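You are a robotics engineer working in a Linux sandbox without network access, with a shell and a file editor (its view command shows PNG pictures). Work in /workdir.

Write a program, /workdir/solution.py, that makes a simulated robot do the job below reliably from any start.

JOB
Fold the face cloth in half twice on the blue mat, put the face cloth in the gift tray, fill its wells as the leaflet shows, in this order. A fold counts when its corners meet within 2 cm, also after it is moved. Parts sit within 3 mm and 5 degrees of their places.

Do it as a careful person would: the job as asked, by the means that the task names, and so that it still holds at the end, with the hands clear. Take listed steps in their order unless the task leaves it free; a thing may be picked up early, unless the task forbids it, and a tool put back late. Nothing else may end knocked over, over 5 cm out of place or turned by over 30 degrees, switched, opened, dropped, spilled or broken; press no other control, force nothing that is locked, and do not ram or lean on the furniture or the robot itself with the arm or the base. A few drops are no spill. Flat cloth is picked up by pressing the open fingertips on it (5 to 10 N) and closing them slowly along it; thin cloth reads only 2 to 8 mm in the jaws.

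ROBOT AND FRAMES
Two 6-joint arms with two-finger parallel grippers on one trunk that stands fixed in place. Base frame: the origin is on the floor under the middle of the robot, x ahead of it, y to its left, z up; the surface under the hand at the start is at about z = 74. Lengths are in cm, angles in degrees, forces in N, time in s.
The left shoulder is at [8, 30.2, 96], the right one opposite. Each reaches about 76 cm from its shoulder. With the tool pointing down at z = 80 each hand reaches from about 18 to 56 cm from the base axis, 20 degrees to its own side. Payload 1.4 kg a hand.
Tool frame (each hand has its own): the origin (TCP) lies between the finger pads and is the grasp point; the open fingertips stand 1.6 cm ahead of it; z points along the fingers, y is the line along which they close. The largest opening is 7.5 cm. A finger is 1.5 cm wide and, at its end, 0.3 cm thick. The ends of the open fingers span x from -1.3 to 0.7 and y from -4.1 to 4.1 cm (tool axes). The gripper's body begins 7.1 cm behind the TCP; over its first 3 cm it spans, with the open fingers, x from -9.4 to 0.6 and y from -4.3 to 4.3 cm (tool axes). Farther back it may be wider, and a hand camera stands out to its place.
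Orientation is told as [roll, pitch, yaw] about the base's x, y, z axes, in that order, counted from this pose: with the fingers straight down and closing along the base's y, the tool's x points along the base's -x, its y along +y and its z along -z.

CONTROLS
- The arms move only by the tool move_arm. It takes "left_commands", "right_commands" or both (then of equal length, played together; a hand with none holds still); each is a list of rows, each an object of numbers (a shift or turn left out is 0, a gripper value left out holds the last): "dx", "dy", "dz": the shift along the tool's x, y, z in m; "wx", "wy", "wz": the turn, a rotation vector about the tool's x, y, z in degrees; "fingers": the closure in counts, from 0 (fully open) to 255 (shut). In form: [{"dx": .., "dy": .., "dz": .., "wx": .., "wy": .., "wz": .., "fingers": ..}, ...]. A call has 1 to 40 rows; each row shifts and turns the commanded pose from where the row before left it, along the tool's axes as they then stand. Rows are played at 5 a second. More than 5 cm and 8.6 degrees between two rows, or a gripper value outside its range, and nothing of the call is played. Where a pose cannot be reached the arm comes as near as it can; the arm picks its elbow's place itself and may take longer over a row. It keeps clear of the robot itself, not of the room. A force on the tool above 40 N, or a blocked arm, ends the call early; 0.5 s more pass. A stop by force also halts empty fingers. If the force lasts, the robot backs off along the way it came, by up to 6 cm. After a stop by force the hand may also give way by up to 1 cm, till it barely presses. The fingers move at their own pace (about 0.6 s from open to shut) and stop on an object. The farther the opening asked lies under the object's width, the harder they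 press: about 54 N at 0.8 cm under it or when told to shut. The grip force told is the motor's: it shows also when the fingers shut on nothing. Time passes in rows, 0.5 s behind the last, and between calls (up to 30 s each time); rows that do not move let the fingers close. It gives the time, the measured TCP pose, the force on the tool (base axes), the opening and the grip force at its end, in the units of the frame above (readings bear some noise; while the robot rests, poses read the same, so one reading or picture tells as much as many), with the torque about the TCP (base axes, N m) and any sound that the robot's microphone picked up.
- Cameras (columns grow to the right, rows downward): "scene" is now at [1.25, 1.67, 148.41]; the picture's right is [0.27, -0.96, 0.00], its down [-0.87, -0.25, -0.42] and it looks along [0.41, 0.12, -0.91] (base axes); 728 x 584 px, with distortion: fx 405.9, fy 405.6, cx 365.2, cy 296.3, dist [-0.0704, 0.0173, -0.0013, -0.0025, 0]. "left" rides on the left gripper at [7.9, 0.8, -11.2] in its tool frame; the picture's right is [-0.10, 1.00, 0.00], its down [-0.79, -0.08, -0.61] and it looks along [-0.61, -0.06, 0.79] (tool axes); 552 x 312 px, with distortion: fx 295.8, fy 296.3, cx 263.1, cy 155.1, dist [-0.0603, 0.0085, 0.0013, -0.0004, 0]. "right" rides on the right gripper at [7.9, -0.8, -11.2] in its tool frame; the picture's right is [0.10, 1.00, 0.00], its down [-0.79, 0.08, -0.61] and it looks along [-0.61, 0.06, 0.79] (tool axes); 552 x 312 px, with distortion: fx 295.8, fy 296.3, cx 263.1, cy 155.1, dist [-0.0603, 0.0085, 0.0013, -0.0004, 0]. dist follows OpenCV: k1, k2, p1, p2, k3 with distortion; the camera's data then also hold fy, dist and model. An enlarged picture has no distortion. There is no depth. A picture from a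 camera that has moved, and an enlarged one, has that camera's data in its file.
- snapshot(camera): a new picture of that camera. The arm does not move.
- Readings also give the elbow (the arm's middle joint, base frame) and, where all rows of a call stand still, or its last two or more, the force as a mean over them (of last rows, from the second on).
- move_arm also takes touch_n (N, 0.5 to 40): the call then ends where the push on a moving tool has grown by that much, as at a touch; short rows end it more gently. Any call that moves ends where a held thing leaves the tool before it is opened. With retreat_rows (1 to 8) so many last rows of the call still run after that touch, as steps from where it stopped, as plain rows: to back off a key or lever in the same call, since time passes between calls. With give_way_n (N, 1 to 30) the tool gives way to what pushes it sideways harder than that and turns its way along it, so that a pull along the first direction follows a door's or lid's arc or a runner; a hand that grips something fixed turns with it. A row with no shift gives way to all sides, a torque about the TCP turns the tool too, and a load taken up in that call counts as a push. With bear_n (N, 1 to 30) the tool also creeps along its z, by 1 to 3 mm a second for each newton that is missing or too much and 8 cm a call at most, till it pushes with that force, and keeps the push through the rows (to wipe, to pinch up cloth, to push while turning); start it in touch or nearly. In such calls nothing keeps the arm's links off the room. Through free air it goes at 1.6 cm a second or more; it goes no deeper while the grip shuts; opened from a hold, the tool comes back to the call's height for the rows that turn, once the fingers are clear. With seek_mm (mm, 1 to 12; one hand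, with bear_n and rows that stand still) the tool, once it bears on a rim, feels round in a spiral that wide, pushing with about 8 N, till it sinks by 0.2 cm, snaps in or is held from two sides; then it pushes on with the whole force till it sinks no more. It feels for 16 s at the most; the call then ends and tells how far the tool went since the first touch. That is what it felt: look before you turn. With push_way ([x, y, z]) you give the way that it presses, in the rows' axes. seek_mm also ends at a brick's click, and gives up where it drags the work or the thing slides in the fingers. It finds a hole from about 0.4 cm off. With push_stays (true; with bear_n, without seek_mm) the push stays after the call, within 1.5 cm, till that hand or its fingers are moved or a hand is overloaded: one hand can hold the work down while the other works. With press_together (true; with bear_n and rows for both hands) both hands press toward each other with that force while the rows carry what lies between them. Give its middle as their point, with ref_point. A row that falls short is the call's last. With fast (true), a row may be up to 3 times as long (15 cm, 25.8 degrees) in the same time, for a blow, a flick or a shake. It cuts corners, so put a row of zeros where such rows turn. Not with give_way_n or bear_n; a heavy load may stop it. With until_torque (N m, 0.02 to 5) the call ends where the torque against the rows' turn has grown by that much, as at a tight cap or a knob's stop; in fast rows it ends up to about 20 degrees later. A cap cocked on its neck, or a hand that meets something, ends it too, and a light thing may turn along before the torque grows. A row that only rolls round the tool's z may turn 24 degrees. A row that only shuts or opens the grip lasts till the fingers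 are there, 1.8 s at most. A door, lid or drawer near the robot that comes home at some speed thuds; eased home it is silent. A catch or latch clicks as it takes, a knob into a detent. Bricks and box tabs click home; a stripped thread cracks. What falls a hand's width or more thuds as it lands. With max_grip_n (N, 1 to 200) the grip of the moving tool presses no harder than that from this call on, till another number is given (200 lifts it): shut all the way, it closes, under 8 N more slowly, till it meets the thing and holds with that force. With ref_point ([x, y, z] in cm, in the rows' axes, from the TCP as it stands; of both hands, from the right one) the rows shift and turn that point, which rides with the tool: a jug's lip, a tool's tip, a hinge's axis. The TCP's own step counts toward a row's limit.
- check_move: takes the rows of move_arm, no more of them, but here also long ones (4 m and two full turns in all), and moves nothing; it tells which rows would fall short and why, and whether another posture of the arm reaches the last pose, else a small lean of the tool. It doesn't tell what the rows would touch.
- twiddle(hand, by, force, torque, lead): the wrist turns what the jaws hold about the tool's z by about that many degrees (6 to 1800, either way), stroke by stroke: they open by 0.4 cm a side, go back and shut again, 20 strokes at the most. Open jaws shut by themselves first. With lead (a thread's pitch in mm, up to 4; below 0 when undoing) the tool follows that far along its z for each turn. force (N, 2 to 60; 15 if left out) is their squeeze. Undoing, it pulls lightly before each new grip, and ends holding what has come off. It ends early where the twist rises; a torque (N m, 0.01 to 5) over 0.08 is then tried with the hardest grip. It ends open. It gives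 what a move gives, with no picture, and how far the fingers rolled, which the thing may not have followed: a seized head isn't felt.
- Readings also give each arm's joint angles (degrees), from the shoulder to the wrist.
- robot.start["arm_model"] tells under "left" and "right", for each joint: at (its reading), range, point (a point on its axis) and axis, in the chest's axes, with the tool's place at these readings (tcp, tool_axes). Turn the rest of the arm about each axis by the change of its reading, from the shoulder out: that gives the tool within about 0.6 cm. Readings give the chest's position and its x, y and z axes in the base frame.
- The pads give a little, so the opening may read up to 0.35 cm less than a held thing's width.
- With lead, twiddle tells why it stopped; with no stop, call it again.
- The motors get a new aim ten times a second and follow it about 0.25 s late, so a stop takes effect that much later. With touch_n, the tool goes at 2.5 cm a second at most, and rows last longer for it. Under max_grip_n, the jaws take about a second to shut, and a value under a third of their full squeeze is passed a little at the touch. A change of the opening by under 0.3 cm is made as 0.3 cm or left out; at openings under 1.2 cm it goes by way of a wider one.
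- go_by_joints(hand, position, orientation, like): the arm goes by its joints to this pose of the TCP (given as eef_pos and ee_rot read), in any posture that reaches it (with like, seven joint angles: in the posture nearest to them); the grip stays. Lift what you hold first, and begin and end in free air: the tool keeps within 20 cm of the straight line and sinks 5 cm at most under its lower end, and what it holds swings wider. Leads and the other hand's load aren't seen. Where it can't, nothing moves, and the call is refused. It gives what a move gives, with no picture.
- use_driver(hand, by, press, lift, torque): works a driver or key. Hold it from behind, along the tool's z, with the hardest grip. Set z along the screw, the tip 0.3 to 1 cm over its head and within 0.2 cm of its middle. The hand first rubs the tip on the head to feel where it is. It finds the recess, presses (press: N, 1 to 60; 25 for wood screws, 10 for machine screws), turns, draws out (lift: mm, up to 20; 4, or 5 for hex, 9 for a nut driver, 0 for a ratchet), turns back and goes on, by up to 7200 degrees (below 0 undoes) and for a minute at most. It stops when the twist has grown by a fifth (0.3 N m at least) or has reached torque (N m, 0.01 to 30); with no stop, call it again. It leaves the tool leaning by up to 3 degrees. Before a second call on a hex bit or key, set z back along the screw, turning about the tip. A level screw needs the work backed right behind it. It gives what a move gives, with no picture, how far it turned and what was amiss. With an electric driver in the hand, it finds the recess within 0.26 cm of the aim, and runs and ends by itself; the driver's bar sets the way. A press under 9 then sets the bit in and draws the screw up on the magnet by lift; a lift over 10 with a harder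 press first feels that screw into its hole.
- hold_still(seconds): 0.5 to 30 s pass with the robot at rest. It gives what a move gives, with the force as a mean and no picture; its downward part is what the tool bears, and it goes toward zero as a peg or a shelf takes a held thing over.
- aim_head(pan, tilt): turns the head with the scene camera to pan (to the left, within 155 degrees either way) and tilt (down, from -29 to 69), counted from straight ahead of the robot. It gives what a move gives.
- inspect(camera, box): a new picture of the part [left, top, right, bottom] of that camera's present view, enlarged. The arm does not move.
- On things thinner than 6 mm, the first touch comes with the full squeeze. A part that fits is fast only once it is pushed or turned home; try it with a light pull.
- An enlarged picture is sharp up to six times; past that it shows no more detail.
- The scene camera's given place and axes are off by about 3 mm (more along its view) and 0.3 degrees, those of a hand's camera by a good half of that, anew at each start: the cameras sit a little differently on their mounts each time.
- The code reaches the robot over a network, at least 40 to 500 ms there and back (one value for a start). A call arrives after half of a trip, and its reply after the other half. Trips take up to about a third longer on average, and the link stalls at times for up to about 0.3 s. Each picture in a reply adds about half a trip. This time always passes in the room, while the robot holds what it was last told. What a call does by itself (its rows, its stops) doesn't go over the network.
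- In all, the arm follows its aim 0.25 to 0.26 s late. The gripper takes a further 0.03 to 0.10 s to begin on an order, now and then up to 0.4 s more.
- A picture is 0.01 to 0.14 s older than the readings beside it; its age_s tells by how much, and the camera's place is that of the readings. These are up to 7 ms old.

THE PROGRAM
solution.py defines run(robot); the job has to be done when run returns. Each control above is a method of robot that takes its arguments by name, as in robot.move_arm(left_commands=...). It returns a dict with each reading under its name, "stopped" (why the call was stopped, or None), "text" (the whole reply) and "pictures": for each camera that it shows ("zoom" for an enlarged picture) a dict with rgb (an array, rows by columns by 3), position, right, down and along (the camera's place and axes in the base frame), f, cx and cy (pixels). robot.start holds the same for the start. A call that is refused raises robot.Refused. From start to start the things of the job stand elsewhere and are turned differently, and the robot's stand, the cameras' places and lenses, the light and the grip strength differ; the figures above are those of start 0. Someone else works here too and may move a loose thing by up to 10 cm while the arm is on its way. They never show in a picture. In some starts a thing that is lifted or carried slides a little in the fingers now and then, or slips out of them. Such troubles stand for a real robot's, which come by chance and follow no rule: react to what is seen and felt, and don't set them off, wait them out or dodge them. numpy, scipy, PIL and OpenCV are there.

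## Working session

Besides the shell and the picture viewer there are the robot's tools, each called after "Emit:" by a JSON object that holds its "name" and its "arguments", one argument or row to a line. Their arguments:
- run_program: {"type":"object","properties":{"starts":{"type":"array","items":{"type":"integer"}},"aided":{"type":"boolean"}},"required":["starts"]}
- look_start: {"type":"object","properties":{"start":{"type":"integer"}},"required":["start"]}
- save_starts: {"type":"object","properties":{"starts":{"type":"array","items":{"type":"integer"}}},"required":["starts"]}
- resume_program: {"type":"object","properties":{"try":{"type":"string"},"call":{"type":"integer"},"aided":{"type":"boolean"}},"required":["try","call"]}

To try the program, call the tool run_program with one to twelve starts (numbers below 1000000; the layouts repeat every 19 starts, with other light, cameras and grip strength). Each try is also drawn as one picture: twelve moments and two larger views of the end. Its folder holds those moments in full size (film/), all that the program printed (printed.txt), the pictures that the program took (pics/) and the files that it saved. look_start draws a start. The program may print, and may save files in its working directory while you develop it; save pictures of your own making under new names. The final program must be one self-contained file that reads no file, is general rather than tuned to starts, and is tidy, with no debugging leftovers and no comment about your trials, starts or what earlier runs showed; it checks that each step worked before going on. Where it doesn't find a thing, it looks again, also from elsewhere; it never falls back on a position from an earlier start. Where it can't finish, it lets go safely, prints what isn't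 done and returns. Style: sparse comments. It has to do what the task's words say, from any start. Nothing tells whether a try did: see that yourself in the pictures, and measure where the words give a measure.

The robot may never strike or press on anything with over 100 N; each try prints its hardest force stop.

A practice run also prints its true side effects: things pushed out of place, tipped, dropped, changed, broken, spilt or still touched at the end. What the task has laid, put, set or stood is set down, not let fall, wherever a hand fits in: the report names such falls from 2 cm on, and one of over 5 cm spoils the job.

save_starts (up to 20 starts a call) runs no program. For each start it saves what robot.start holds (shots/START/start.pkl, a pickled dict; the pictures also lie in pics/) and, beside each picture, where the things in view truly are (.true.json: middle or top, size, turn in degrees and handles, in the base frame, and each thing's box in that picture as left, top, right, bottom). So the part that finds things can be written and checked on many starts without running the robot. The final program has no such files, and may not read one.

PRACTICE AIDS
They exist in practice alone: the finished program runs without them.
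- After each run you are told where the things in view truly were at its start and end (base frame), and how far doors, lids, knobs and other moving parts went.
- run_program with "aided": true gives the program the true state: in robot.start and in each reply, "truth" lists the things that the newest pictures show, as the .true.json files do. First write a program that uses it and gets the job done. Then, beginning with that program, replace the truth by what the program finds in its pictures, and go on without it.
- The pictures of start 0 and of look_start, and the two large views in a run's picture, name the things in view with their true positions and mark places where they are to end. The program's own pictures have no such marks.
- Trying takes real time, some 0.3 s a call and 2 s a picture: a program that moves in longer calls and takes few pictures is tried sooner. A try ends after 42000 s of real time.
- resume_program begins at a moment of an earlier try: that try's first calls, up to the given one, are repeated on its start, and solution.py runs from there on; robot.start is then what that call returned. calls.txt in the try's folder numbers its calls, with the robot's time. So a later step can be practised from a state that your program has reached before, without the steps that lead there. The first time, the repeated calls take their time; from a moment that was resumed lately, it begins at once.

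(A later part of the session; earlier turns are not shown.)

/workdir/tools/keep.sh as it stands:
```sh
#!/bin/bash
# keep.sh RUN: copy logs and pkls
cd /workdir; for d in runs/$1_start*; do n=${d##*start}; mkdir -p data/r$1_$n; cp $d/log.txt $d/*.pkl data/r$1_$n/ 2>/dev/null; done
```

Emit:
{"name": "run_program", "arguments": {
  "starts": [487,488,489,490,491,492,493,494,495,496,497,498],
  "aided": true
}}

```text
start 487: the program ran to its end; ended at 681 s after 383 calls; force stops 0; side effects: none; picture: runs/049_start487/film.png
truly, at the start (base frame, cm): face cloth middle [40.4, 30.4, 76.3], its own corners [[40.1, 38.1, 74.3], [35.7, 29.2, 74.3], [44.3, 16.9, 74.3], [46.4, 39.0, 74.5]], 31% lying open; blue mat top [62.2, 32.0, 74.0], turned 90.0 degrees; gift tray top [36.2, 0.3, 74.5], turned 95.0 degrees; gift tray middle [42.7, 0.8, 75.4], turned -85.0 degrees; bath oil bottle middle [53.3, 60.9, 78.7], turned 32.0 degrees; balm tin middle [53.8, 47.2, 75.4], turned -156.0 degrees; bath fizzer middle [31.9, 69.5, 76.1], turned -31.0 degrees; lilac soap middle [45.7, 70.8, 77.2], turned 24.0 degrees; nail brush middle [40.9, 48.1, 75.7], turned -12.0 degrees; goods board middle [47.0, 66.5, 74.4], turned -83.0 degrees
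truly, at the end (base frame, cm): face cloth middle [36.2, 0.1, 76.0], its own corners [[31.1, -6.5, 76.5], [30.8, -7.9, 74.8], [32.4, -8.7, 76.1], [31.9, -7.6, 76.6]], 26% lying open; blue mat top [62.2, 32.0, 74.0], turned 90.0 degrees; gift tray top [36.2, 0.3, 74.5], turned 95.0 degrees; gift tray middle [42.7, 0.8, 75.4], turned -85.0 degrees; bath oil bottle middle [55.0, 8.1, 78.3], turned -28.0 degrees; balm tin middle [55.4, 2.1, 75.9], turned 174.0 degrees; bath fizzer middle [55.9, -4.1, 76.1], turned -13.0 degrees; lilac soap middle [49.0, 6.1, 76.8], turned -85.0 degrees; nail brush middle [49.7, -3.3, 76.2], turned -84.0 degrees; teal t-shirt middle [47.2, -69.0, 76.2], its own corners (two of the hem, then the upper outer ends) [[42.1, -71.3, 74.3], [47.6, -68.4, 74.2], [50.4, -75.2, 74.1], [42.8, -57.5, 74.1]], the middle of its top edge [51.7, -65.5, 74.2], 22% lying open
The cloth is folded and in the tray, and the wells are filled.

start 488: the program ran to its end; ended at 836 s after 439 calls; force stops 0; side effects: none; picture: runs/049_start488/film.png
truly, at the start (base frame, cm): face cloth middle [38.1, 2.6, 76.1], its own corners [[40.6, 9.6, 74.6], [32.6, 3.9, 74.3], [35.4, -9.6, 77.2], [47.4, 8.6, 74.4]], 33% lying open; blue mat top [52.2, 12.0, 74.0], turned 90.0 degrees; gift tray top [28.7, -19.6, 74.5], turned 88.0 degrees; gift tray middle [35.2, -19.8, 75.4], turned -92.0 degrees; bath oil bottle middle [29.7, 30.3, 75.6], turned -3.0 degrees; balm tin middle [32.9, 27.0, 75.4], turned -143.0 degrees; bath fizzer middle [44.7, 52.5, 76.5], turned 172.0 degrees; nail brush middle [42.6, 45.2, 76.6], turned 162.0 degrees; goods board middle [33.0, 45.3, 74.4], turned -94.0 degrees
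truly, at the end (base frame, cm): face cloth middle [28.1, -26.7, 76.0], its own corners [[21.9, -19.8, 76.5], [22.4, -22.3, 74.8], [21.6, -20.1, 75.3], [22.0, -19.9, 75.9]], 25% lying open; blue mat top [52.2, 12.0, 74.0], turned 90.0 degrees; gift tray top [28.3, -27.6, 74.5], turned 88.0 degrees; gift tray middle [34.8, -27.9, 75.4], turned -92.0 degrees; bath oil bottle middle [47.8, -22.1, 78.3], turned -46.0 degrees; balm tin middle [47.6, -28.3, 75.9], turned 111.0 degrees; bath fizzer middle [47.3, -34.4, 76.1], turned -158.0 degrees; lilac soap middle [41.7, -23.3, 76.8], turned -92.0 degrees; nail brush middle [41.2, -32.6, 76.2], turned 88.0 degrees
The cloth is folded and in the tray, and the wells are filled.

start 489: the program ran to its end; ended at 1004 s after 572 calls; force stops 0; side effects: none; picture: runs/049_start489/film.png
truly, at the start (base frame, cm): face cloth middle [40.7, 14.9, 76.1], its own corners [[43.8, 22.1, 74.5], [35.3, 16.6, 74.3], [37.4, 1.2, 74.3], [50.2, 19.7, 74.4]], 34% lying open; blue mat top [52.2, 17.0, 74.0], turned 90.0 degrees; gift tray top [29.1, -18.8, 74.5], turned 90.0 degrees; gift tray middle [35.6, -18.7, 75.4], turned -90.0 degrees; bath oil bottle middle [36.1, 50.5, 78.7], turned -37.0 degrees; balm tin middle [38.3, 34.9, 75.9], turned 85.0 degrees; bath fizzer middle [31.2, 57.5, 76.5], turned -31.0 degrees; lilac soap middle [43.5, 58.6, 75.2], turned -30.0 degrees; nail brush middle [25.9, 37.6, 76.3], turned 70.0 degrees; goods board middle [34.7, 47.5, 74.4], turned -106.0 degrees
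truly, at the end (base frame, cm): face cloth middle [28.9, -19.0, 75.7], its own corners [[22.3, -25.0, 76.6], [22.3, -24.8, 74.8], [22.3, -25.6, 75.4], [22.0, -26.0, 76.0]], 26% lying open; blue mat top [52.2, 17.0, 74.0], turned 90.0 degrees; gift tray top [29.1, -18.8, 74.5], turned 90.0 degrees; gift tray middle [35.6, -18.7, 75.4], turned -90.0 degrees; bath oil bottle middle [36.1, 50.5, 78.7], turned -37.0 degrees; balm tin middle [48.3, -18.6, 75.9], turned 25.0 degrees; bath fizzer middle [40.1, 54.6, 76.5], turned -28.0 degrees; lilac soap middle [43.5, 58.6, 75.2], turned -30.0 degrees; nail brush middle [25.9, 37.6, 76.3], turned 70.0 degrees
Trying again, as stopped in row 6 (left hand): the held thing left the tool; the commanded pose is now the measured one.
Trying again, as the fizzer is not where it was.
Trying again, as the fizzer is not where it was.
Trying again, as the fizzer is not where it was.
Trying again, as the fizzer is not to be seen.
Trying again, as the fizzer is not where it was.
Trying again, as the fizzer is not where it was.
Trying again, as the fizzer is not to be seen.
Trying again, as the fizzer is not to be seen.
Trying again, as the fizzer is not where it was.
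Trying again, as the fizzer is not where it was.
Trying again, as the fizzer is not to be seen.
Trying again, as the fizzer is not to be seen.
Stopped, as the fizzer is not to be seen. Not done: fizzer into its well, bottle into its well, brush into its well, soap into its well.

start 490: the program ran to its end; ended at 767 s after 372 calls; force stops 0; side effects: none; picture: runs/049_start490/film.png
truly, at the start (base frame, cm): face cloth middle [32.1, 27.2, 76.2], its own corners [[36.8, 32.5, 74.6], [27.0, 29.7, 74.3], [26.6, 14.2, 74.3], [42.4, 30.4, 74.4]], 33% lying open; blue mat top [52.2, 27.0, 74.0], turned 90.0 degrees; gift tray top [30.3, -6.2, 74.5], turned 88.0 degrees; gift tray middle [36.8, -6.4, 75.4], turned -92.0 degrees; bath oil bottle middle [43.2, 43.4, 77.8], turned 32.0 degrees; balm tin middle [24.0, 53.2, 76.3], turned -88.0 degrees; bath fizzer middle [26.1, 66.4, 76.5], turned 53.0 degrees; lilac soap middle [45.5, 62.4, 77.2], turned 78.0 degrees; nail brush middle [38.9, 51.6, 76.6], turned -37.0 degrees; goods board middle [32.9, 58.5, 74.4], turned -88.0 degrees
truly, at the end (base frame, cm): face cloth middle [29.3, -5.9, 75.8], its own corners [[22.6, -11.9, 76.6], [22.8, -12.1, 74.8], [23.3, -13.0, 75.2], [22.7, -13.0, 75.9]], 25% lying open; blue mat top [52.2, 27.0, 74.0], turned 90.0 degrees; gift tray top [30.3, -6.2, 74.5], turned 88.0 degrees; gift tray middle [36.8, -6.5, 75.4], turned -92.0 degrees; bath oil bottle middle [49.8, -0.7, 78.3], turned 2.0 degrees; balm tin middle [49.6, -6.7, 75.9], turned -133.0 degrees; bath fizzer middle [49.3, -13.1, 76.1], turned 10.0 degrees; lilac soap middle [43.6, -2.0, 76.8], turned -92.0 degrees; nail brush middle [43.3, -11.2, 76.2], turned -92.0 degrees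; teal t-shirt middle [37.2, -74.0, 76.2], its own corners (two of the hem, then the upper outer ends) [[32.2, -76.3, 74.3], [37.6, -73.4, 74.2], [40.5, -80.2, 74.1], [32.8, -62.5, 74.1]], the middle of its top edge [41.7, -70.5, 74.2], 22% lying open
Trying again, as the left fingers did not catch the cloth well.
The cloth is folded and in the tray, and the wells are filled.

start 491: the program ran to its end; ended at 671 s after 320 calls; force stops 0; side effects: none; picture: runs/049_start491/film.png
truly, at the start (base frame, cm): face cloth middle [34.6, 18.7, 76.3], its own corners [[35.7, 26.1, 74.6], [29.8, 18.2, 74.3], [36.5, 4.6, 74.3], [41.8, 26.3, 74.4]], 31% lying open; blue mat top [52.2, 17.0, 74.0], turned 90.0 degrees; gift tray top [26.8, -15.3, 74.5], turned 94.0 degrees; gift tray middle [33.3, -14.8, 75.4], turned -86.0 degrees; bath oil bottle middle [36.0, 32.6, 77.8], turned -102.0 degrees; balm tin middle [28.2, 32.9, 75.4], turned -1.0 degrees; bath fizzer middle [18.6, 51.9, 76.5], turned 138.0 degrees; lilac soap middle [26.0, 55.2, 77.2], turned 159.0 degrees; nail brush middle [43.2, 37.1, 76.3], turned -54.0 degrees; goods board middle [31.5, 48.8, 74.4], turned -90.0 degrees
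truly, at the end (base frame, cm): face cloth middle [26.8, -15.9, 75.7], its own corners [[20.2, -21.7, 76.6], [20.9, -22.5, 74.8], [20.1, -22.8, 75.4], [20.4, -23.1, 76.0]], 27% lying open; blue mat top [52.2, 17.0, 74.0], turned 90.0 degrees; gift tray top [26.9, -15.3, 74.5], turned 94.0 degrees; gift tray middle [33.4, -14.8, 75.4], turned -86.0 degrees; bath oil bottle middle [45.7, -7.7, 78.3], turned -146.0 degrees; balm tin middle [46.1, -13.8, 75.9], turned 44.0 degrees; bath fizzer middle [46.6, -19.8, 76.1], turned 92.0 degrees; lilac soap middle [39.7, -9.7, 76.8], turned -85.0 degrees; nail brush middle [40.3, -18.9, 76.2], turned -86.0 degrees
The cloth is folded and in the tray, and the wells are filled.

start 492: the program ran to its end; ended at 628 s after 321 calls; force stops 0; side effects: none; picture: runs/049_start492/film.png
truly, at the start (base frame, cm): face cloth middle [36.9, 30.5, 76.2], its own corners [[37.7, 38.3, 74.3], [31.8, 30.2, 74.3], [37.8, 16.3, 74.3], [45.7, 37.4, 74.4]], 33% lying open; blue mat top [52.2, 27.0, 74.0], turned 90.0 degrees; gift tray top [26.8, -3.8, 74.5], turned 77.0 degrees; gift tray middle [33.2, -5.3, 75.4], turned -103.0 degrees; bath oil bottle middle [28.2, 43.5, 77.8], turned -31.0 degrees; balm tin middle [37.8, 44.8, 75.4], turned -28.0 degrees; bath fizzer middle [25.2, 70.7, 76.1], turned -118.0 degrees; lilac soap middle [35.9, 64.0, 77.2], turned -123.0 degrees; nail brush middle [33.9, 54.8, 76.6], turned 46.0 degrees; goods board middle [33.0, 60.0, 74.4], turned -90.0 degrees
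truly, at the end (base frame, cm): face cloth middle [28.1, -4.4, 76.4], its own corners [[32.4, -12.0, 78.4], [29.2, -10.8, 74.8], [33.6, -12.0, 76.6], [32.8, -12.0, 77.8]], 22% lying open; blue mat top [52.2, 27.0, 74.0], turned 90.0 degrees; gift tray top [26.8, -3.8, 74.5], turned 77.0 degrees; gift tray middle [33.2, -5.3, 75.4], turned -103.0 degrees; bath oil bottle middle [28.2, 43.5, 77.8], turned -31.0 degrees; balm tin middle [45.6, -8.1, 75.9], turned -71.0 degrees; bath fizzer middle [25.2, 70.7, 76.1], turned -118.0 degrees; lilac soap middle [35.9, 64.0, 77.2], turned -123.0 degrees; nail brush middle [33.9, 54.8, 76.6], turned 46.0 degrees; teal t-shirt middle [37.2, -74.0, 76.2], its own corners (two of the hem, then the upper outer ends) [[32.1, -76.3, 74.3], [37.6, -73.4, 74.2], [40.4, -80.2, 74.1], [32.8, -62.5, 74.1]], the middle of its top edge [41.7, -70.5, 74.2], 22% lying open; goods board middle [33.0, 60.0, 74.4], turned -90.0 degrees
Trying again, as the fizzer is not where it was.
Trying again, as the fizzer is not where it was.
Trying again, as the fizzer is not where it was.
Trying again, as the fizzer is not where it was.
Trying again, as the fizzer is not where it was.
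Trying again, as the fizzer is not where it was.
Trying again, as left hand out of reach, approached as far as the arm can.
Trying again, as the fizzer is not where it was.
Trying again, as the fizzer is not where it was.
Trying again, as the fizzer is not where it was.
Trying again, as left hand out of reach, approached as far as the arm can.
Trying again, as the fizzer is not where it was.
Trying again, as the fizzer is not where it was.
Stopped, as the fizzer is not where it was. Not done: fizzer into its well, bottle into its well, brush into its well, soap into its well.

start 493: the program ran to its end; ended at 676 s after 377 calls; force stops 0; side effects: none; picture: runs/049_start493/film.png
truly, at the start (base frame, cm): face cloth middle [42.5, 12.3, 76.4], its own corners [[42.9, 20.1, 74.4], [38.2, 11.6, 74.3], [45.6, -1.2, 74.3], [49.3, 20.3, 74.4]], 31% lying open; blue mat top [52.2, 17.0, 74.0], turned 90.0 degrees; gift tray top [29.3, -10.7, 74.5], turned 77.0 degrees; gift tray middle [35.6, -12.1, 75.4], turned -103.0 degrees; bath oil bottle middle [40.2, 32.9, 77.8], turned -117.0 degrees; balm tin middle [43.2, 39.1, 75.9], turned 92.0 degrees; bath fizzer middle [18.3, 55.4, 76.1], turned 65.0 degrees; lilac soap middle [47.5, 58.2, 77.0], turned -136.0 degrees; nail brush middle [36.6, 49.2, 76.6], turned 7.0 degrees; goods board middle [33.0, 50.0, 74.4], turned -90.0 degrees
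truly, at the end (base frame, cm): face cloth middle [29.9, -9.8, 75.8], its own corners [[25.5, -2.3, 76.8], [25.6, -2.3, 74.8], [24.9, -2.2, 75.5], [24.3, -2.2, 76.1]], 26% lying open; blue mat top [52.2, 17.0, 74.0], turned 90.0 degrees; gift tray top [29.3, -10.7, 74.5], turned 77.0 degrees; gift tray middle [35.6, -12.1, 75.4], turned -103.0 degrees; bath oil bottle middle [49.4, -8.8, 78.3], turned -162.0 degrees; balm tin middle [48.0, -14.8, 75.9], turned 2.0 degrees; bath fizzer middle [46.5, -20.8, 76.1], turned 93.0 degrees; lilac soap middle [43.1, -9.0, 76.8], turned -102.0 degrees; nail brush middle [41.1, -18.2, 76.2], turned -103.0 degrees
The cloth is folded and in the tray, and the wells are filled.

start 494: the program ran to its end; ended at 642 s after 337 calls; force stops 0; side effects: none; picture: runs/049_start494/film.png
truly, at the start (base frame, cm): face cloth middle [45.6, 27.1, 76.1], its own corners [[46.8, 34.6, 74.4], [40.1, 27.3, 74.3], [44.8, 13.0, 74.3], [54.4, 34.2, 74.4]], 34% lying open; blue mat top [57.2, 22.0, 74.0], turned 90.0 degrees; gift tray top [37.0, -9.6, 74.5], turned 95.0 degrees; gift tray middle [43.5, -9.1, 75.4], turned -85.0 degrees; bath oil bottle middle [40.7, 49.9, 78.7], turned -36.0 degrees; balm tin middle [43.0, 42.6, 75.4], turned 86.0 degrees; bath fizzer middle [44.4, 63.6, 76.5], turned 33.0 degrees; lilac soap middle [51.5, 64.0, 77.2], turned -8.0 degrees; nail brush middle [48.8, 44.2, 76.2], turned -83.0 degrees; goods board middle [40.8, 57.4, 74.4], turned -93.0 degrees
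truly, at the end (base frame, cm): face cloth middle [37.5, -11.0, 76.0], its own corners [[31.3, -17.0, 77.2], [31.4, -17.7, 74.8], [31.3, -18.1, 76.1], [31.7, -18.3, 76.8]], 25% lying open; blue mat top [57.2, 22.0, 74.0], turned 90.0 degrees; gift tray top [37.2, -9.6, 74.5], turned 95.0 degrees; gift tray middle [43.7, -9.0, 75.4], turned -85.0 degrees; bath oil bottle middle [55.9, -1.6, 78.3], turned -66.0 degrees; balm tin middle [56.4, -7.9, 75.9], turned 12.0 degrees; bath fizzer middle [57.0, -14.0, 76.1], turned 48.0 degrees; lilac soap middle [49.9, -3.5, 76.8], turned -85.0 degrees; nail brush middle [50.6, -13.0, 76.2], turned -85.0 degrees
The cloth is folded and in the tray, and the wells are filled.

start 495: the program ran to its end; ended at 530 s after 333 calls; force stops 0; side effects: none; picture: runs/049_start495/film.png
truly, at the start (base frame, cm): face cloth middle [34.2, 17.5, 76.2], its own corners [[35.4, 25.1, 74.8], [28.9, 17.5, 74.3], [34.0, 3.3, 74.3], [42.1, 24.9, 74.4]], 33% lying open; blue mat top [52.2, 22.0, 74.0], turned 90.0 degrees; gift tray top [28.3, -13.9, 74.5], turned 93.0 degrees; gift tray middle [34.8, -13.6, 75.4], turned -87.0 degrees; bath oil bottle middle [30.8, 39.8, 77.8], turned 46.0 degrees; balm tin middle [29.3, 50.2, 76.3], turned 160.0 degrees; bath fizzer middle [21.6, 63.4, 76.5], turned 139.0 degrees; lilac soap middle [44.6, 64.3, 77.2], turned 126.0 degrees; nail brush middle [42.6, 43.8, 76.4], turned 56.0 degrees; goods board middle [33.0, 55.0, 74.4], turned -90.0 degrees
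truly, at the end (base frame, cm): face cloth middle [27.8, -14.2, 75.7], its own corners [[21.6, -20.3, 76.5], [21.8, -20.7, 74.8], [21.6, -21.3, 75.4], [21.6, -21.6, 76.0]], 26% lying open; blue mat top [52.2, 22.0, 74.0], turned 90.0 degrees; gift tray top [28.4, -14.0, 74.5], turned 93.0 degrees; gift tray middle [34.9, -13.6, 75.4], turned -87.0 degrees; bath oil bottle middle [47.1, -6.7, 78.3], turned -40.0 degrees; balm tin middle [47.5, -12.5, 75.9], turned 130.0 degrees; bath fizzer middle [47.9, -18.9, 76.1], turned 92.0 degrees; lilac soap middle [41.2, -8.4, 76.8], turned 92.0 degrees; nail brush middle [41.8, -17.7, 76.2], turned 92.0 degrees; teal t-shirt middle [37.2, -79.0, 76.2], its own corners (two of the hem, then the upper outer ends) [[32.2, -81.3, 74.3], [37.6, -78.4, 74.2], [40.5, -85.2, 74.1], [32.8, -67.5, 74.1]], the middle of its top edge [41.8, -75.5, 74.2], 22% lying open
The cloth is folded and in the tray, and the wells are filled.

start 496: the program ran to its end; ended at 565 s after 331 calls; force stops 0; side effects: none; picture: runs/049_start496/film.png
truly, at the start (base frame, cm): face cloth middle [37.6, 26.1, 76.2], its own corners [[39.1, 33.0, 74.3], [32.2, 25.8, 74.3], [38.3, 12.5, 74.8], [45.4, 33.9, 74.4]], 33% lying open; blue mat top [52.2, 32.0, 74.0], turned 90.0 degrees; gift tray top [26.8, 0.9, 74.5], turned 96.0 degrees; gift tray middle [33.3, 1.6, 75.4], turned -84.0 degrees; bath oil bottle middle [38.3, 64.3, 78.7], turned 126.0 degrees; balm tin middle [34.3, 51.0, 75.4], turned 40.0 degrees; bath fizzer middle [30.9, 69.9, 76.5], turned 87.0 degrees; lilac soap middle [42.8, 74.5, 77.2], turned -133.0 degrees; nail brush middle [28.9, 59.2, 76.6], turned 22.0 degrees; goods board middle [33.5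, 64.6, 74.4], turned -85.0 degrees
truly, at the end (base frame, cm): face cloth middle [26.8, 0.6, 76.0], its own corners [[20.7, -6.0, 77.1], [23.2, -5.9, 74.8], [21.5, -7.2, 76.3], [20.9, -7.1, 76.7]], 26% lying open; blue mat top [52.2, 32.0, 74.0], turned 90.0 degrees; gift tray top [26.8, 0.9, 74.5], turned 96.0 degrees; gift tray middle [33.3, 1.6, 75.4], turned -84.0 degrees; bath oil bottle middle [45.4, 9.2, 78.3], turned 127.0 degrees; balm tin middle [46.0, 3.3, 75.9], turned -77.0 degrees; bath fizzer middle [46.6, -3.0, 76.1], turned 41.0 degrees; lilac soap middle [39.3, 7.2, 76.8], turned 96.0 degrees; nail brush middle [40.3, -2.3, 76.2], turned -85.0 degrees; teal t-shirt middle [37.2, -69.0, 76.2], its own corners (two of the hem, then the upper outer ends) [[32.1, -71.3, 74.3], [37.6, -68.4, 74.2], [40.4, -75.2, 74.1], [32.8, -57.5, 74.1]], the middle of its top edge [41.7, -65.5, 74.2], 22% lying open
The cloth is folded and in the tray, and the wells are filled.

start 497: the program ran to its end; ended at 724 s after 395 calls; force stops 0; side effects: none; picture: runs/049_start497/film.png
truly, at the start (base frame, cm): face cloth middle [38.0, 17.7, 76.2], its own corners [[41.5, 24.7, 74.3], [33.3, 19.3, 74.3], [34.2, 3.9, 74.3], [48.1, 21.7, 74.5]], 33% lying open; blue mat top [52.2, 17.0, 74.0], turned 90.0 degrees; gift tray top [31.8, -14.4, 74.5], turned 75.0 degrees; gift tray middle [38.1, -16.0, 75.4], turned -105.0 degrees; bath oil bottle middle [28.8, 32.2, 77.8], turned -138.0 degrees; balm tin middle [24.7, 39.6, 76.0], turned 166.0 degrees; bath fizzer middle [33.1, 61.0, 76.1], turned 176.0 degrees; lilac soap middle [45.6, 55.7, 77.2], turned -45.0 degrees; nail brush middle [37.7, 32.6, 75.7], turned -44.0 degrees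; goods board middle [33.0, 50.0, 74.4], turned -90.0 degrees
truly, at the end (base frame, cm): face cloth middle [31.0, -14.5, 75.8], its own corners [[23.3, -18.6, 76.5], [23.2, -18.5, 74.8], [23.1, -19.5, 75.3], [23.0, -19.3, 75.9]], 26% lying open; blue mat top [52.2, 17.0, 74.0], turned 90.0 degrees; gift tray top [31.8, -14.4, 74.5], turned 75.0 degrees; gift tray middle [38.1, -16.0, 75.4], turned -105.0 degrees; bath oil bottle middle [52.0, -13.2, 78.3], turned 87.0 degrees; balm tin middle [50.6, -19.1, 75.9], turned 63.0 degrees; bath fizzer middle [48.9, -25.1, 76.1], turned -168.0 degrees; lilac soap middle [45.8, -13.0, 76.8], turned -105.0 degrees; nail brush middle [43.4, -22.1, 76.2], turned -104.0 degrees
Trying again, as the tin is not where it was.
Trying again, as the tray is not where it was.
The cloth is folded and in the tray, and the wells are filled.

start 498: the program ran to its end; ended at 928 s after 564 calls; force stops 0; side effects: none; picture: runs/049_start498/film.png
truly, at the start (base frame, cm): face cloth middle [38.9, 7.5, 76.0], its own corners [[41.4, 14.5, 74.3], [33.5, 8.8, 74.3], [36.0, -6.6, 74.3], [49.2, 13.2, 74.4]], 35% lying open; blue mat top [52.2, 12.0, 74.0], turned 90.0 degrees; gift tray top [28.5, -18.9, 74.5], turned 98.0 degrees; gift tray middle [35.0, -18.0, 75.4], turned -82.0 degrees; bath oil bottle middle [27.8, 30.5, 77.8], turned 175.0 degrees; balm tin middle [36.3, 29.6, 75.4], turned -171.0 degrees; bath fizzer middle [40.6, 51.4, 76.5], turned -91.0 degrees; lilac soap middle [27.6, 53.6, 77.2], turned -163.0 degrees; nail brush middle [34.5, 36.7, 76.6], turned 157.0 degrees; goods board middle [35.8, 45.3, 74.4], turned -90.0 degrees
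truly, at the end (base frame, cm): face cloth middle [28.1, -20.6, 75.9], its own corners [[23.1, -27.7, 76.5], [23.1, -27.8, 74.8], [23.3, -28.6, 75.4], [22.9, -28.5, 75.9]], 25% lying open; blue mat top [52.2, 12.0, 74.0], turned 90.0 degrees; gift tray top [28.7, -19.5, 74.5], turned 99.0 degrees; gift tray middle [35.1, -18.5, 75.4], turned -81.0 degrees; bath oil bottle middle [27.8, 30.5, 77.8], turned 175.0 degrees; balm tin middle [47.7, -16.4, 75.9], turned 86.0 degrees; bath fizzer middle [48.7, -22.5, 76.1], turned 48.0 degrees; lilac soap middle [27.6, 53.6, 77.2], turned -163.0 degrees; nail brush middle [34.5, 36.7, 76.6], turned 157.0 degrees
Trying again, as the left fingers did not catch the cloth well.
Trying again, as the fizzer does not sit in its well.
Trying again, as the fizzer does not sit in its well.
Trying again, as the fizzer does not sit in its well.
Trying again, as the fizzer does not sit in its well.
Stopped, as the fizzer does not sit in its well. Not done: fizzer into its well, bottle into its well, brush into its well, soap into its well.
```

```bash
cd /workdir && tools/keep.sh 049 && python3 tools/t76.py 049 2>&1 | cut -c1-170; python3 tools/t141.py 049 2>&1 | cut -c1-200 | head -40
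```

```text
049_487  1 one [0.2 1.5 0.1 2. ] mat [-0.1  1.4  0.6  1.2  0.2  0. ] 1.4 d [ 1.6 -0.5  0.5 -1.4  0.1 -1.4] 2.6  left 0 0 held 1.36 49
049_488  1 one [0.5 0.9 0.  1.9] mat [ 0.1  0.9 -0.2  0.3 -0.1  0.1] 0.9 d [-2.3  0.  -2.2  0.2 -2.4  0.5] 2.5  right 0 0 held 1.26 312
049_489  1 one [ 0.7  1.3 -0.1  1.5] mat [ 0.2  1.2 -0.1  1.7  0.1  0.8] 1.7 d [-0.2 -0.4 -0.2 -0.5 -0.1 -0.6] 1.2  right 0 0 held 1.40 45
049_490  1 one [ 0.7  1.2 -0.1  1.8] mat [ 0.4  1.1  0.   1.5 -0.1  0.1] 1.5 d [ 0.1 -0.2 -0.1 -0.6 -0.1 -0.3] 1.3  left 0 0 held 1.42 43
049_491  1 one [-0.   0.8 -0.1  1.1] mat [-0.5  0.8 -0.   1.3 -0.1 -0.2] 1.5 d [-0.3 -0.5 -0.5 -0.7 -0.5 -0.6] 1.4  left 0 -15 held 1.39 49
049_492  1 one [0.4 0.8 0.3 1.2] mat [-0.2  0.8 -0.3  0.1 -0.5 -0.5] 1.3 d [-0.   3.7 -0.1  3.7  0.1  3.9] 4.6  left 2 0 held 1.26 122
049_493  1 one [ 0.6  0.9 -0.2  1.3] mat [ 0.1  0.8  0.2  1.3  0.2 -0. ] 1.3 d [-0.  -0.1  0.1 -0.  -0.2  0.1] 1.3  left 0 0 held 1.28 302
049_494  1 one [ 0.2  0.6 -0.1  1.5] mat [-0.3  0.6  0.3  0.8  0.3 -0.3] 1.1 d [ 0.2 -0.3 -0.1 -0.3 -0.3 -0.4] 1.3  right 0 0 held 1.36 50
049_495  1 one [ 0.5  1.1 -0.1  1.4] mat [-0.   1.1 -0.   1.2 -0.1  0. ] 1.2 d [-0.1 -0.5 -0.1 -0.3 -0.1 -0.4] 1.3  right 0 0 held 1.41 48
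049_496  1 one [ 0.5  1.4 -0.4  1.9] mat [ 0.2  1.4 -0.5  1.   0.1 -0.6] 2.0 d [-2.  -0.3 -2.  -0.  -2.6  0.4] 2.6  left 0 -15 held 1.40 51
049_497  1 one [ 0.4  1.3 -0.5  1.4] mat [-0.1  1.3 -0.2  1.2  0.4  0.2] 1.3 d [ 0.2 -0.3  0.2 -0.4 -0.3 -0.1] 1.0  right 0 0 held 1.30 30
049_498  1 one [ 0.2  0.8 -0.8  1.7] mat [-0.2  0.8 -0.5  0.7  0.5  0.1] 1.1 d [ 0.3  0.   0.2  0.  -0.5 -0.1] 0.8  right 0 0 held 1.55 53
one [ 0.41  1.05 -0.17  1.56] [0.22 0.29 0.27 0.29]
mat [-0.03  1.02 -0.05  1.02  0.08 -0.03] [0.24 0.26 0.31 0.45 0.26 0.34]
d [-0.21  0.05 -0.36 -0.03 -0.58  0.09] [0.99 1.13 0.81 1.19 0.88 1.24]
now [0.4  0.38 1.61]
static lead, moving lead, aside, end shift, end run [-0.22 -0.16  0.1   0.21  0.21] [0.38 0.33 1.65]
0.0 049_498 side  1 n2 open 1.56 1.56 1.55 1.55 1.55 held 1.55 rise 1.5 hang [-3.5 -1.7]  bottom [ 0.0  0.0]  rest 0.5  mat 1.1 tray 0.8 ['right', '0', '0']
0.0 049_493 side  1 n1 open 1.40 1.39 1.39 1.39 1.28 held 1.28 rise 0.1 hang [-2.5  0.7]  bottom [ 0.0 -0.0]  rest 0.1  mat 1.3 tray 1.3 ['left', '0', '0']
0.3 049_497 side  1 n1 open 1.36 1.35 1.33 1.33 1.30 held 1.30 rise 0.8 hang [-3.5 -0.4]  bottom [-0.0  0.3]  rest 0.3  mat 1.3 tray 1.0 ['right', '0', '0']
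0.3 049_494 side  1 n2 open 1.40 1.40 1.40 1.40 1.40 held 1.36 rise 0.6 hang [-4.2 -1.0]  bottom [ 0.1  0.3]  rest 0.3  mat 1.1 tray 1.3 ['right', '0', '0']
0.4 049_490 side  1 n2 open 1.43 1.43 1.42 1.42 1.42 held 1.42 rise 1.4 hang [-1.3  0.5]  bottom [ 0.0  0.4]  rest 0.2  mat 1.5 tray 1.3 ['left', '0', '0']
0.4 049_495 side  1 n1 open 1.44 1.44 1.44 1.41 1.41 held 1.41 rise 0.4 hang [-4.5 -1.6]  bottom [ 0.1  0.4]  rest 0.1  mat 1.2 tray 1.3 ['right', '0', '0']
0.5 049_489 side  1 n1 open 1.44 1.44 1.44 1.40 1.40 held 1.40 rise 0.0 hang [-5.1 -1.5]  bottom [ 0.2  0.5]  rest 0.1  mat 1.7 tray 1.2 ['right', '0', '0']
0.8 049_491 side  1 n2 open 1.41 1.41 1.39 1.39 1.39 held 1.39 rise 1.7 hang [-1.1  1.1]  bottom [ 0.5  0.6]  rest 0.2  mat 1.5 tray 1.4 ['left', '0', '-15']
1.3 049_487 side  1 n3 open 1.40 1.36 1.36 1.36 1.36 held 1.36 rise 1.6 hang [-0.7  2.6]  bottom [-0.7  1.1]  rest 0.9  mat 1.4 tray 2.6 ['left', '0', '0']
2.2 049_496 side  1 n2 open 1.42 1.42 1.40 1.40 1.40 held 1.40 rise -0.1 hang [-3.5  1.0]  bottom [ 2.2 -0.0]  rest 0.4  mat 2.0 tray 2.6 ['left', '0', '-15']
2.3 049_488 side  1 n2 open 2.66 1.37 1.33 1.33 1.33 held 1.26 rise 0.7 hang [-4.9 -1.2]  bottom [ 2.3 -0.2]  rest 0.3  mat 0.9 tray 2.5 ['right', '0', '0']
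3.8 049_492 side  1 n2 open 1.37 1.36 1.34 1.34 1.27 held 1.26 rise 1.1 hang [-4.9 -0.7]  bottom [ 0.0 -3.8]  rest 0.1  mat 1.3 tray 4.6 ['left', '2', '0']
```

```bash
cd /workdir && for s in 489 492 498; do echo "=== $s"; grep "PLAN fizzer\|pick d\|PRINT\|seat fizzer" data/r049_$s/log.txt | cut -c1-190 | sed -n 1,26p; done
```

```text
=== 489
 301/1708     pick d[ 0  2 -2] r[-1 -2 -1] s1.02 [38.3 34.9 75.9] t16 y85.0
 304/1717     pick d[-2 -2  1] r[-1 -1  0] s1.09 [38.3 34.9 75.9] t16 y85.0
 342/1829     pick d[-1  6  4] r[-1  0  1] s1.01 [35.4  8.9 75.4] t0 y84.0
 345/1837     pick d[-2  0  1] r[0 0 1] s1.06 [35.4  8.9 75.4] t0 y84.0
 373/1935 PLAN fizzer [31.3 57.9 76.5] tilt 0 s1.38 [31.2 57.5 76.5] t0 y-31.0 -> left yaw 15 lean 10 w3.8 fit 1.0 [32.5  9.  75.6]
 386/1952     pick d[-2  0  0] r[-1 -1  0] s1.29 [31.2 57.5 76.5] t0 y-31.0
 389/1960     pick d[0 1 0] r[0 0 0] s1.25 [31.2 57.5 76.5] t0 y-31.0
 400/1985 PRINT Trying again, as stopped in row 6 (left hand): the held thing left the tool; the commanded pose is now the measured one.
 407/2103 PLAN fizzer [ 40.  -28.8  78.8] tilt 113 s0.87 [40.1 54.6 76.5] t0 y-28.0 -> right yaw 270 lean 10 w3.8 fit 0.8 [35.5  6.  75.9]
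 447/2125     pick d[ 11   4 -14] r[ -3 -13   2] s0.26 [40.1 54.6 76.5] t0 y-28.0
 447/2125 PRINT Trying again, as the fizzer is not where it was.
 454/2260 PLAN fizzer [ 39.9 -28.8  78.8] tilt 113 s0.86 [40.1 54.6 76.5] t0 y-28.0 -> right yaw 90 lean 30 w3.8 fit 1.0 [32.5  9.  75.9]
 497/2295     pick d[15 17  8] r[ 2 -1 -1] s0.44 [40.1 54.6 76.5] t0 y-28.0
 497/2296 PRINT Trying again, as the fizzer is not where it was.
 505/2435 PLAN fizzer [38.6 -9.8 79.2] tilt 99 s0.43 [40.1 54.6 76.5] t0 y-28.0 -> left yaw 268 lean 45 w3.8 fit 1.0 [32.5  9.  75.6]
 555/2478     pick d[-7  8 -6] r[-4  0  1] s0.38 [40.1 54.6 76.5] t0 y-28.0
 555/2478 PRINT Trying again, as the fizzer is not where it was.
 568/2626 PRINT Trying again, as the fizzer is not to be seen.
 568/2767 PLAN fizzer [ 32.4 -28.9  78.9] tilt 115 s0.87 [40.1 54.6 76.5] t0 y-28.0 -> left yaw 270 lean 20 w3.8 fit 0.9 [32.5  9.  75.9]
 655/2810     pick d[ 1 -2 -2] r[0 0 0] s0.13 [40.1 54.6 76.5] t0 y-28.0
 655/2810 PRINT Trying again, as the fizzer is not where it was.
 669/2928 PLAN fizzer [24.7 -9.4 79.2] tilt 82 s0.56 [40.1 54.6 76.5] t0 y-28.0 -> right yaw -89 lean -45 w3.8 fit 0.7 [38.5  9.  75.6]
 709/2966     pick d[ 6  8 -5] r[ 0 13  0] s0.34 [40.1 54.6 76.5] t0 y-28.0
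 709/2966 PRINT Trying again, as the fizzer is not where it was.
 716/3090 PRINT Trying again, as the fizzer is not to be seen.
 716/3188 PRINT Trying again, as the fizzer is not to be seen.
=== 492
 348/2304     pick d[-17   6   2] r[-1 -1  2] s1.05 [37.8 44.8 75.4] t0 y-28.0
 352/2312     pick d[-1  0  0] r[0 0 0] s0.96 [37.8 44.8 75.4] t0 y-28.0
 383/2433 PLAN fizzer [25.3 71.8 76.1] tilt 20 s1.36 [25.2 70.7 76.1] t23 y-118.0 -> left yaw 90 lean 20 w3.8 fit 1.0 [35.5 15.  75.6]
 395/2453     pick d[ 5 10 -7] r[-1  0  1] s0.26 [25.2 70.7 76.1] t23 y-118.0
 395/2453 PRINT Trying again, as the fizzer is not where it was.
 402/2487 PLAN fizzer [25.3 71.8 76.1] tilt 21 s1.36 [25.2 70.7 76.1] t23 y-118.0 -> left yaw 90 lean 40 w3.8 fit 1.0 [38.5 15.  75.6]
 415/2504     pick d[-31   1   7] r[-1 -2  2] s1.04 [25.2 70.7 76.1] t23 y-118.0
 415/2504 PRINT Trying again, as the fizzer is not where it was.
 422/2538 PLAN fizzer [25.3 71.9 76. ] tilt 20 s1.36 [25.2 70.7 76.1] t23 y-118.0 -> left yaw 315 lean -30 w3.8 fit 0.9 [32.5 15.  75.6]
 436/2559     pick d[28 15 14] r[-2 -6 -2] s0.33 [25.2 70.7 76.1] t23 y-118.0
 436/2559 PRINT Trying again, as the fizzer is not where it was.
 445/2601 PLAN fizzer [25.3 71.9 76.1] tilt 20 s1.36 [25.2 70.7 76.1] t23 y-118.0 -> left yaw 90 lean 20 w3.8 fit 1.0 [35.5 15.  75.6]
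 458/2624     pick d[ 5 10 -9] r[0 0 0] s0.26 [25.2 70.7 76.1] t23 y-118.0
 458/2624 PRINT Trying again, as the fizzer is not where it was.
 465/2662 PLAN fizzer [25.3 71.9 76. ] tilt 20 s1.36 [25.2 70.7 76.1] t23 y-118.0 -> left yaw 90 lean 40 w3.8 fit 1.0 [38.5 15.  75.6]
 477/2678     pick d[-31   2   7] r[-3 -2  0] s0.99 [25.2 70.7 76.1] t23 y-118.0
 477/2678 PRINT Trying again, as the fizzer is not where it was.
 484/2716 PLAN fizzer [25.3 71.9 76. ] tilt 20 s1.36 [25.2 70.7 76.1] t23 y-118.0 -> left yaw 315 lean -30 w3.8 fit 0.9 [32.5 15.  75.6]
 499/2741     pick d[27  8 -1] r[-3 -5 -2] s0.34 [25.2 70.7 76.1] t23 y-118.0
 499/2741 PRINT Trying again, as the fizzer is not where it was.
 508/2762 PRINT Trying again, as left hand out of reach, approached as far as the arm can.
 508/2779 PLAN fizzer [25.3 71.8 76.1] tilt 21 s1.36 [25.2 70.7 76.1] t23 y-118.0 -> left yaw 90 lean 20 w3.8 fit 1.0 [35.5 15.  75.6]
 519/2796     pick d[ 4  9 -3] r[-1  0  0] s0.28 [25.2 70.7 76.1] t23 y-118.0
 519/2796 PRINT Trying again, as the fizzer is not where it was.
 526/2825 PLAN fizzer [25.3 71.9 76. ] tilt 20 s1.36 [25.2 70.7 76.1] t23 y-118.0 -> left yaw 90 lean 40 w3.8 fit 1.0 [38.5 15.  75.6]
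 537/2841     pick d[-31   2   7] r[-1 -3  2] s1.00 [25.2 70.7 76.1] t23 y-118.0
=== 498
 204/ 956 PRINT Trying again, as the left fingers did not catch the cloth well.
 335/2023     pick d[-4 -4  0] r[-1  0  2] s1.08 [36.3 29.6 75.4] t0 y-171.0
 337/2029     pick d[ 0  2 -1] r[ 0 -1  1] s0.93 [36.3 29.6 75.4] t0 y-171.0
 370/2137 PLAN fizzer [41.4 51.3 76.5] tilt 0 s1.36 [40.6 51.4 76.5] t0 y-91.0 -> left yaw 0 lean 10 w3.8 fit 1.0 [32.5  9.  75.6]
 382/2165     pick d[-8 -3 -2] r[-1 -1  0] s1.04 [40.6 51.4 76.5] t0 y-91.0
 384/2173     pick d[ 1 -1  0] r[0 0 0] s0.93 [40.6 51.4 76.5] t0 y-91.0
 406/2257 PLAN fizzer [32.6  9.1 75.6] tilt 0 s1.34 [32.   9.7 75.6] t0 y-91.0 -> right yaw 165 lean 10 w3.8 fit 1.0 None
 420/2288     pick d[3 0 5] r[ 0 -2 -1] s1.00 [32.   9.7 75.6] t0 y-91.0
 422/2296     pick d[-1  1  1] r[ 0 -1 -1] s0.82 [32.   9.7 75.6] t0 y-91.0
 446/2387     seat fizzer in 1.38 (2.4) free 1.40 d[ 2 -2  1] t2 [ 48.5 -22.4  76.1] t0 y164.0 WELL[-1 -1]
 446/2387     seat fizzer in 1.39 (0.6) free 1.40 d[ 2 -2  1] t2 [ 48.5 -22.4  76.1] t0 y164.0 WELL[-1 -1]
 446/2387 PRINT Trying again, as the fizzer does not sit in its well.
 446/2405 PLAN fizzer [ 49.2 -23.5  76.4] tilt 155 s1.23 [ 48.5 -22.4  76.1] t0 y164.0 WELL[-1 -1] -> right yaw 330 lean -10 w3.8 fit 0.5 [32.5  9.  75.6]
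 459/2431     pick d[  7  -4 -10] r[ 0 10 -3] s1.17 [ 48.5 -22.4  76.1] t0 y164.0 WELL[-1 -1]
 462/2436     pick d[ 3  1 -3] r[-4  2 -1] s1.19 [ 48.5 -22.4  76.1] t0 y164.0 WELL[-1 -1]
 486/2544 PLAN fizzer [32.2  9.1 75.5] tilt 180 s1.28 [31.7  9.7 75.6] t0 y160.0 -> left yaw 255 lean -40 w3.8 fit 1.0 [32.5  9.  75.9]
 506/2583     pick d[ 2 -1 -3] r[-1  0  0] s1.06 [31.7  9.7 75.6] t0 y160.0
 508/2590     pick d[ 0  1 -1] r[ 0  2 -1] s1.09 [31.7  9.7 75.6] t0 y160.0
 532/2684 PLAN fizzer [32.9  9.3 75.9] tilt 90 s1.00 [32.4 10.3 75.9] t91 y165.0 -> right yaw 76 lean 45 w3.8 fit 1.0 [32.5  9.  75.6]
 548/2719     pick d[4 3 4] r[-2 -2  3] s0.94 [32.4 10.3 75.9] t91 y165.0
 551/2727     pick d[-2  0  0] r[ 1 -2  1] s0.91 [32.4 10.3 75.9] t91 y165.0
 572/2816 PLAN fizzer [32.4  9.1 75.6] tilt 0 s1.34 [31.6  9.7 75.6] t180 y54.0 -> right yaw 135 lean 30 w3.8 fit 1.0 None
 584/2838     pick d[0 1 8] r[ 1 -1 -1] s1.16 [31.6  9.7 75.6] t180 y54.0
 586/2844     pick d[1 0 1] r[0 2 0] s1.04 [31.6  9.7 75.6] t180 y54.0
 610/2908     seat fizzer in 1.33 (6.7) free 1.40 d[ 3 -1  6] t3 [ 48.7 -22.4  76.1] t180 y-111.0 WELL[1 0]
 610/2908     seat fizzer in 1.37 (3.7) free 1.40 d[ 3 -1  6] t3 [ 48.7 -22.4  76.1] t180 y-111.0 WELL[1 0]
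```

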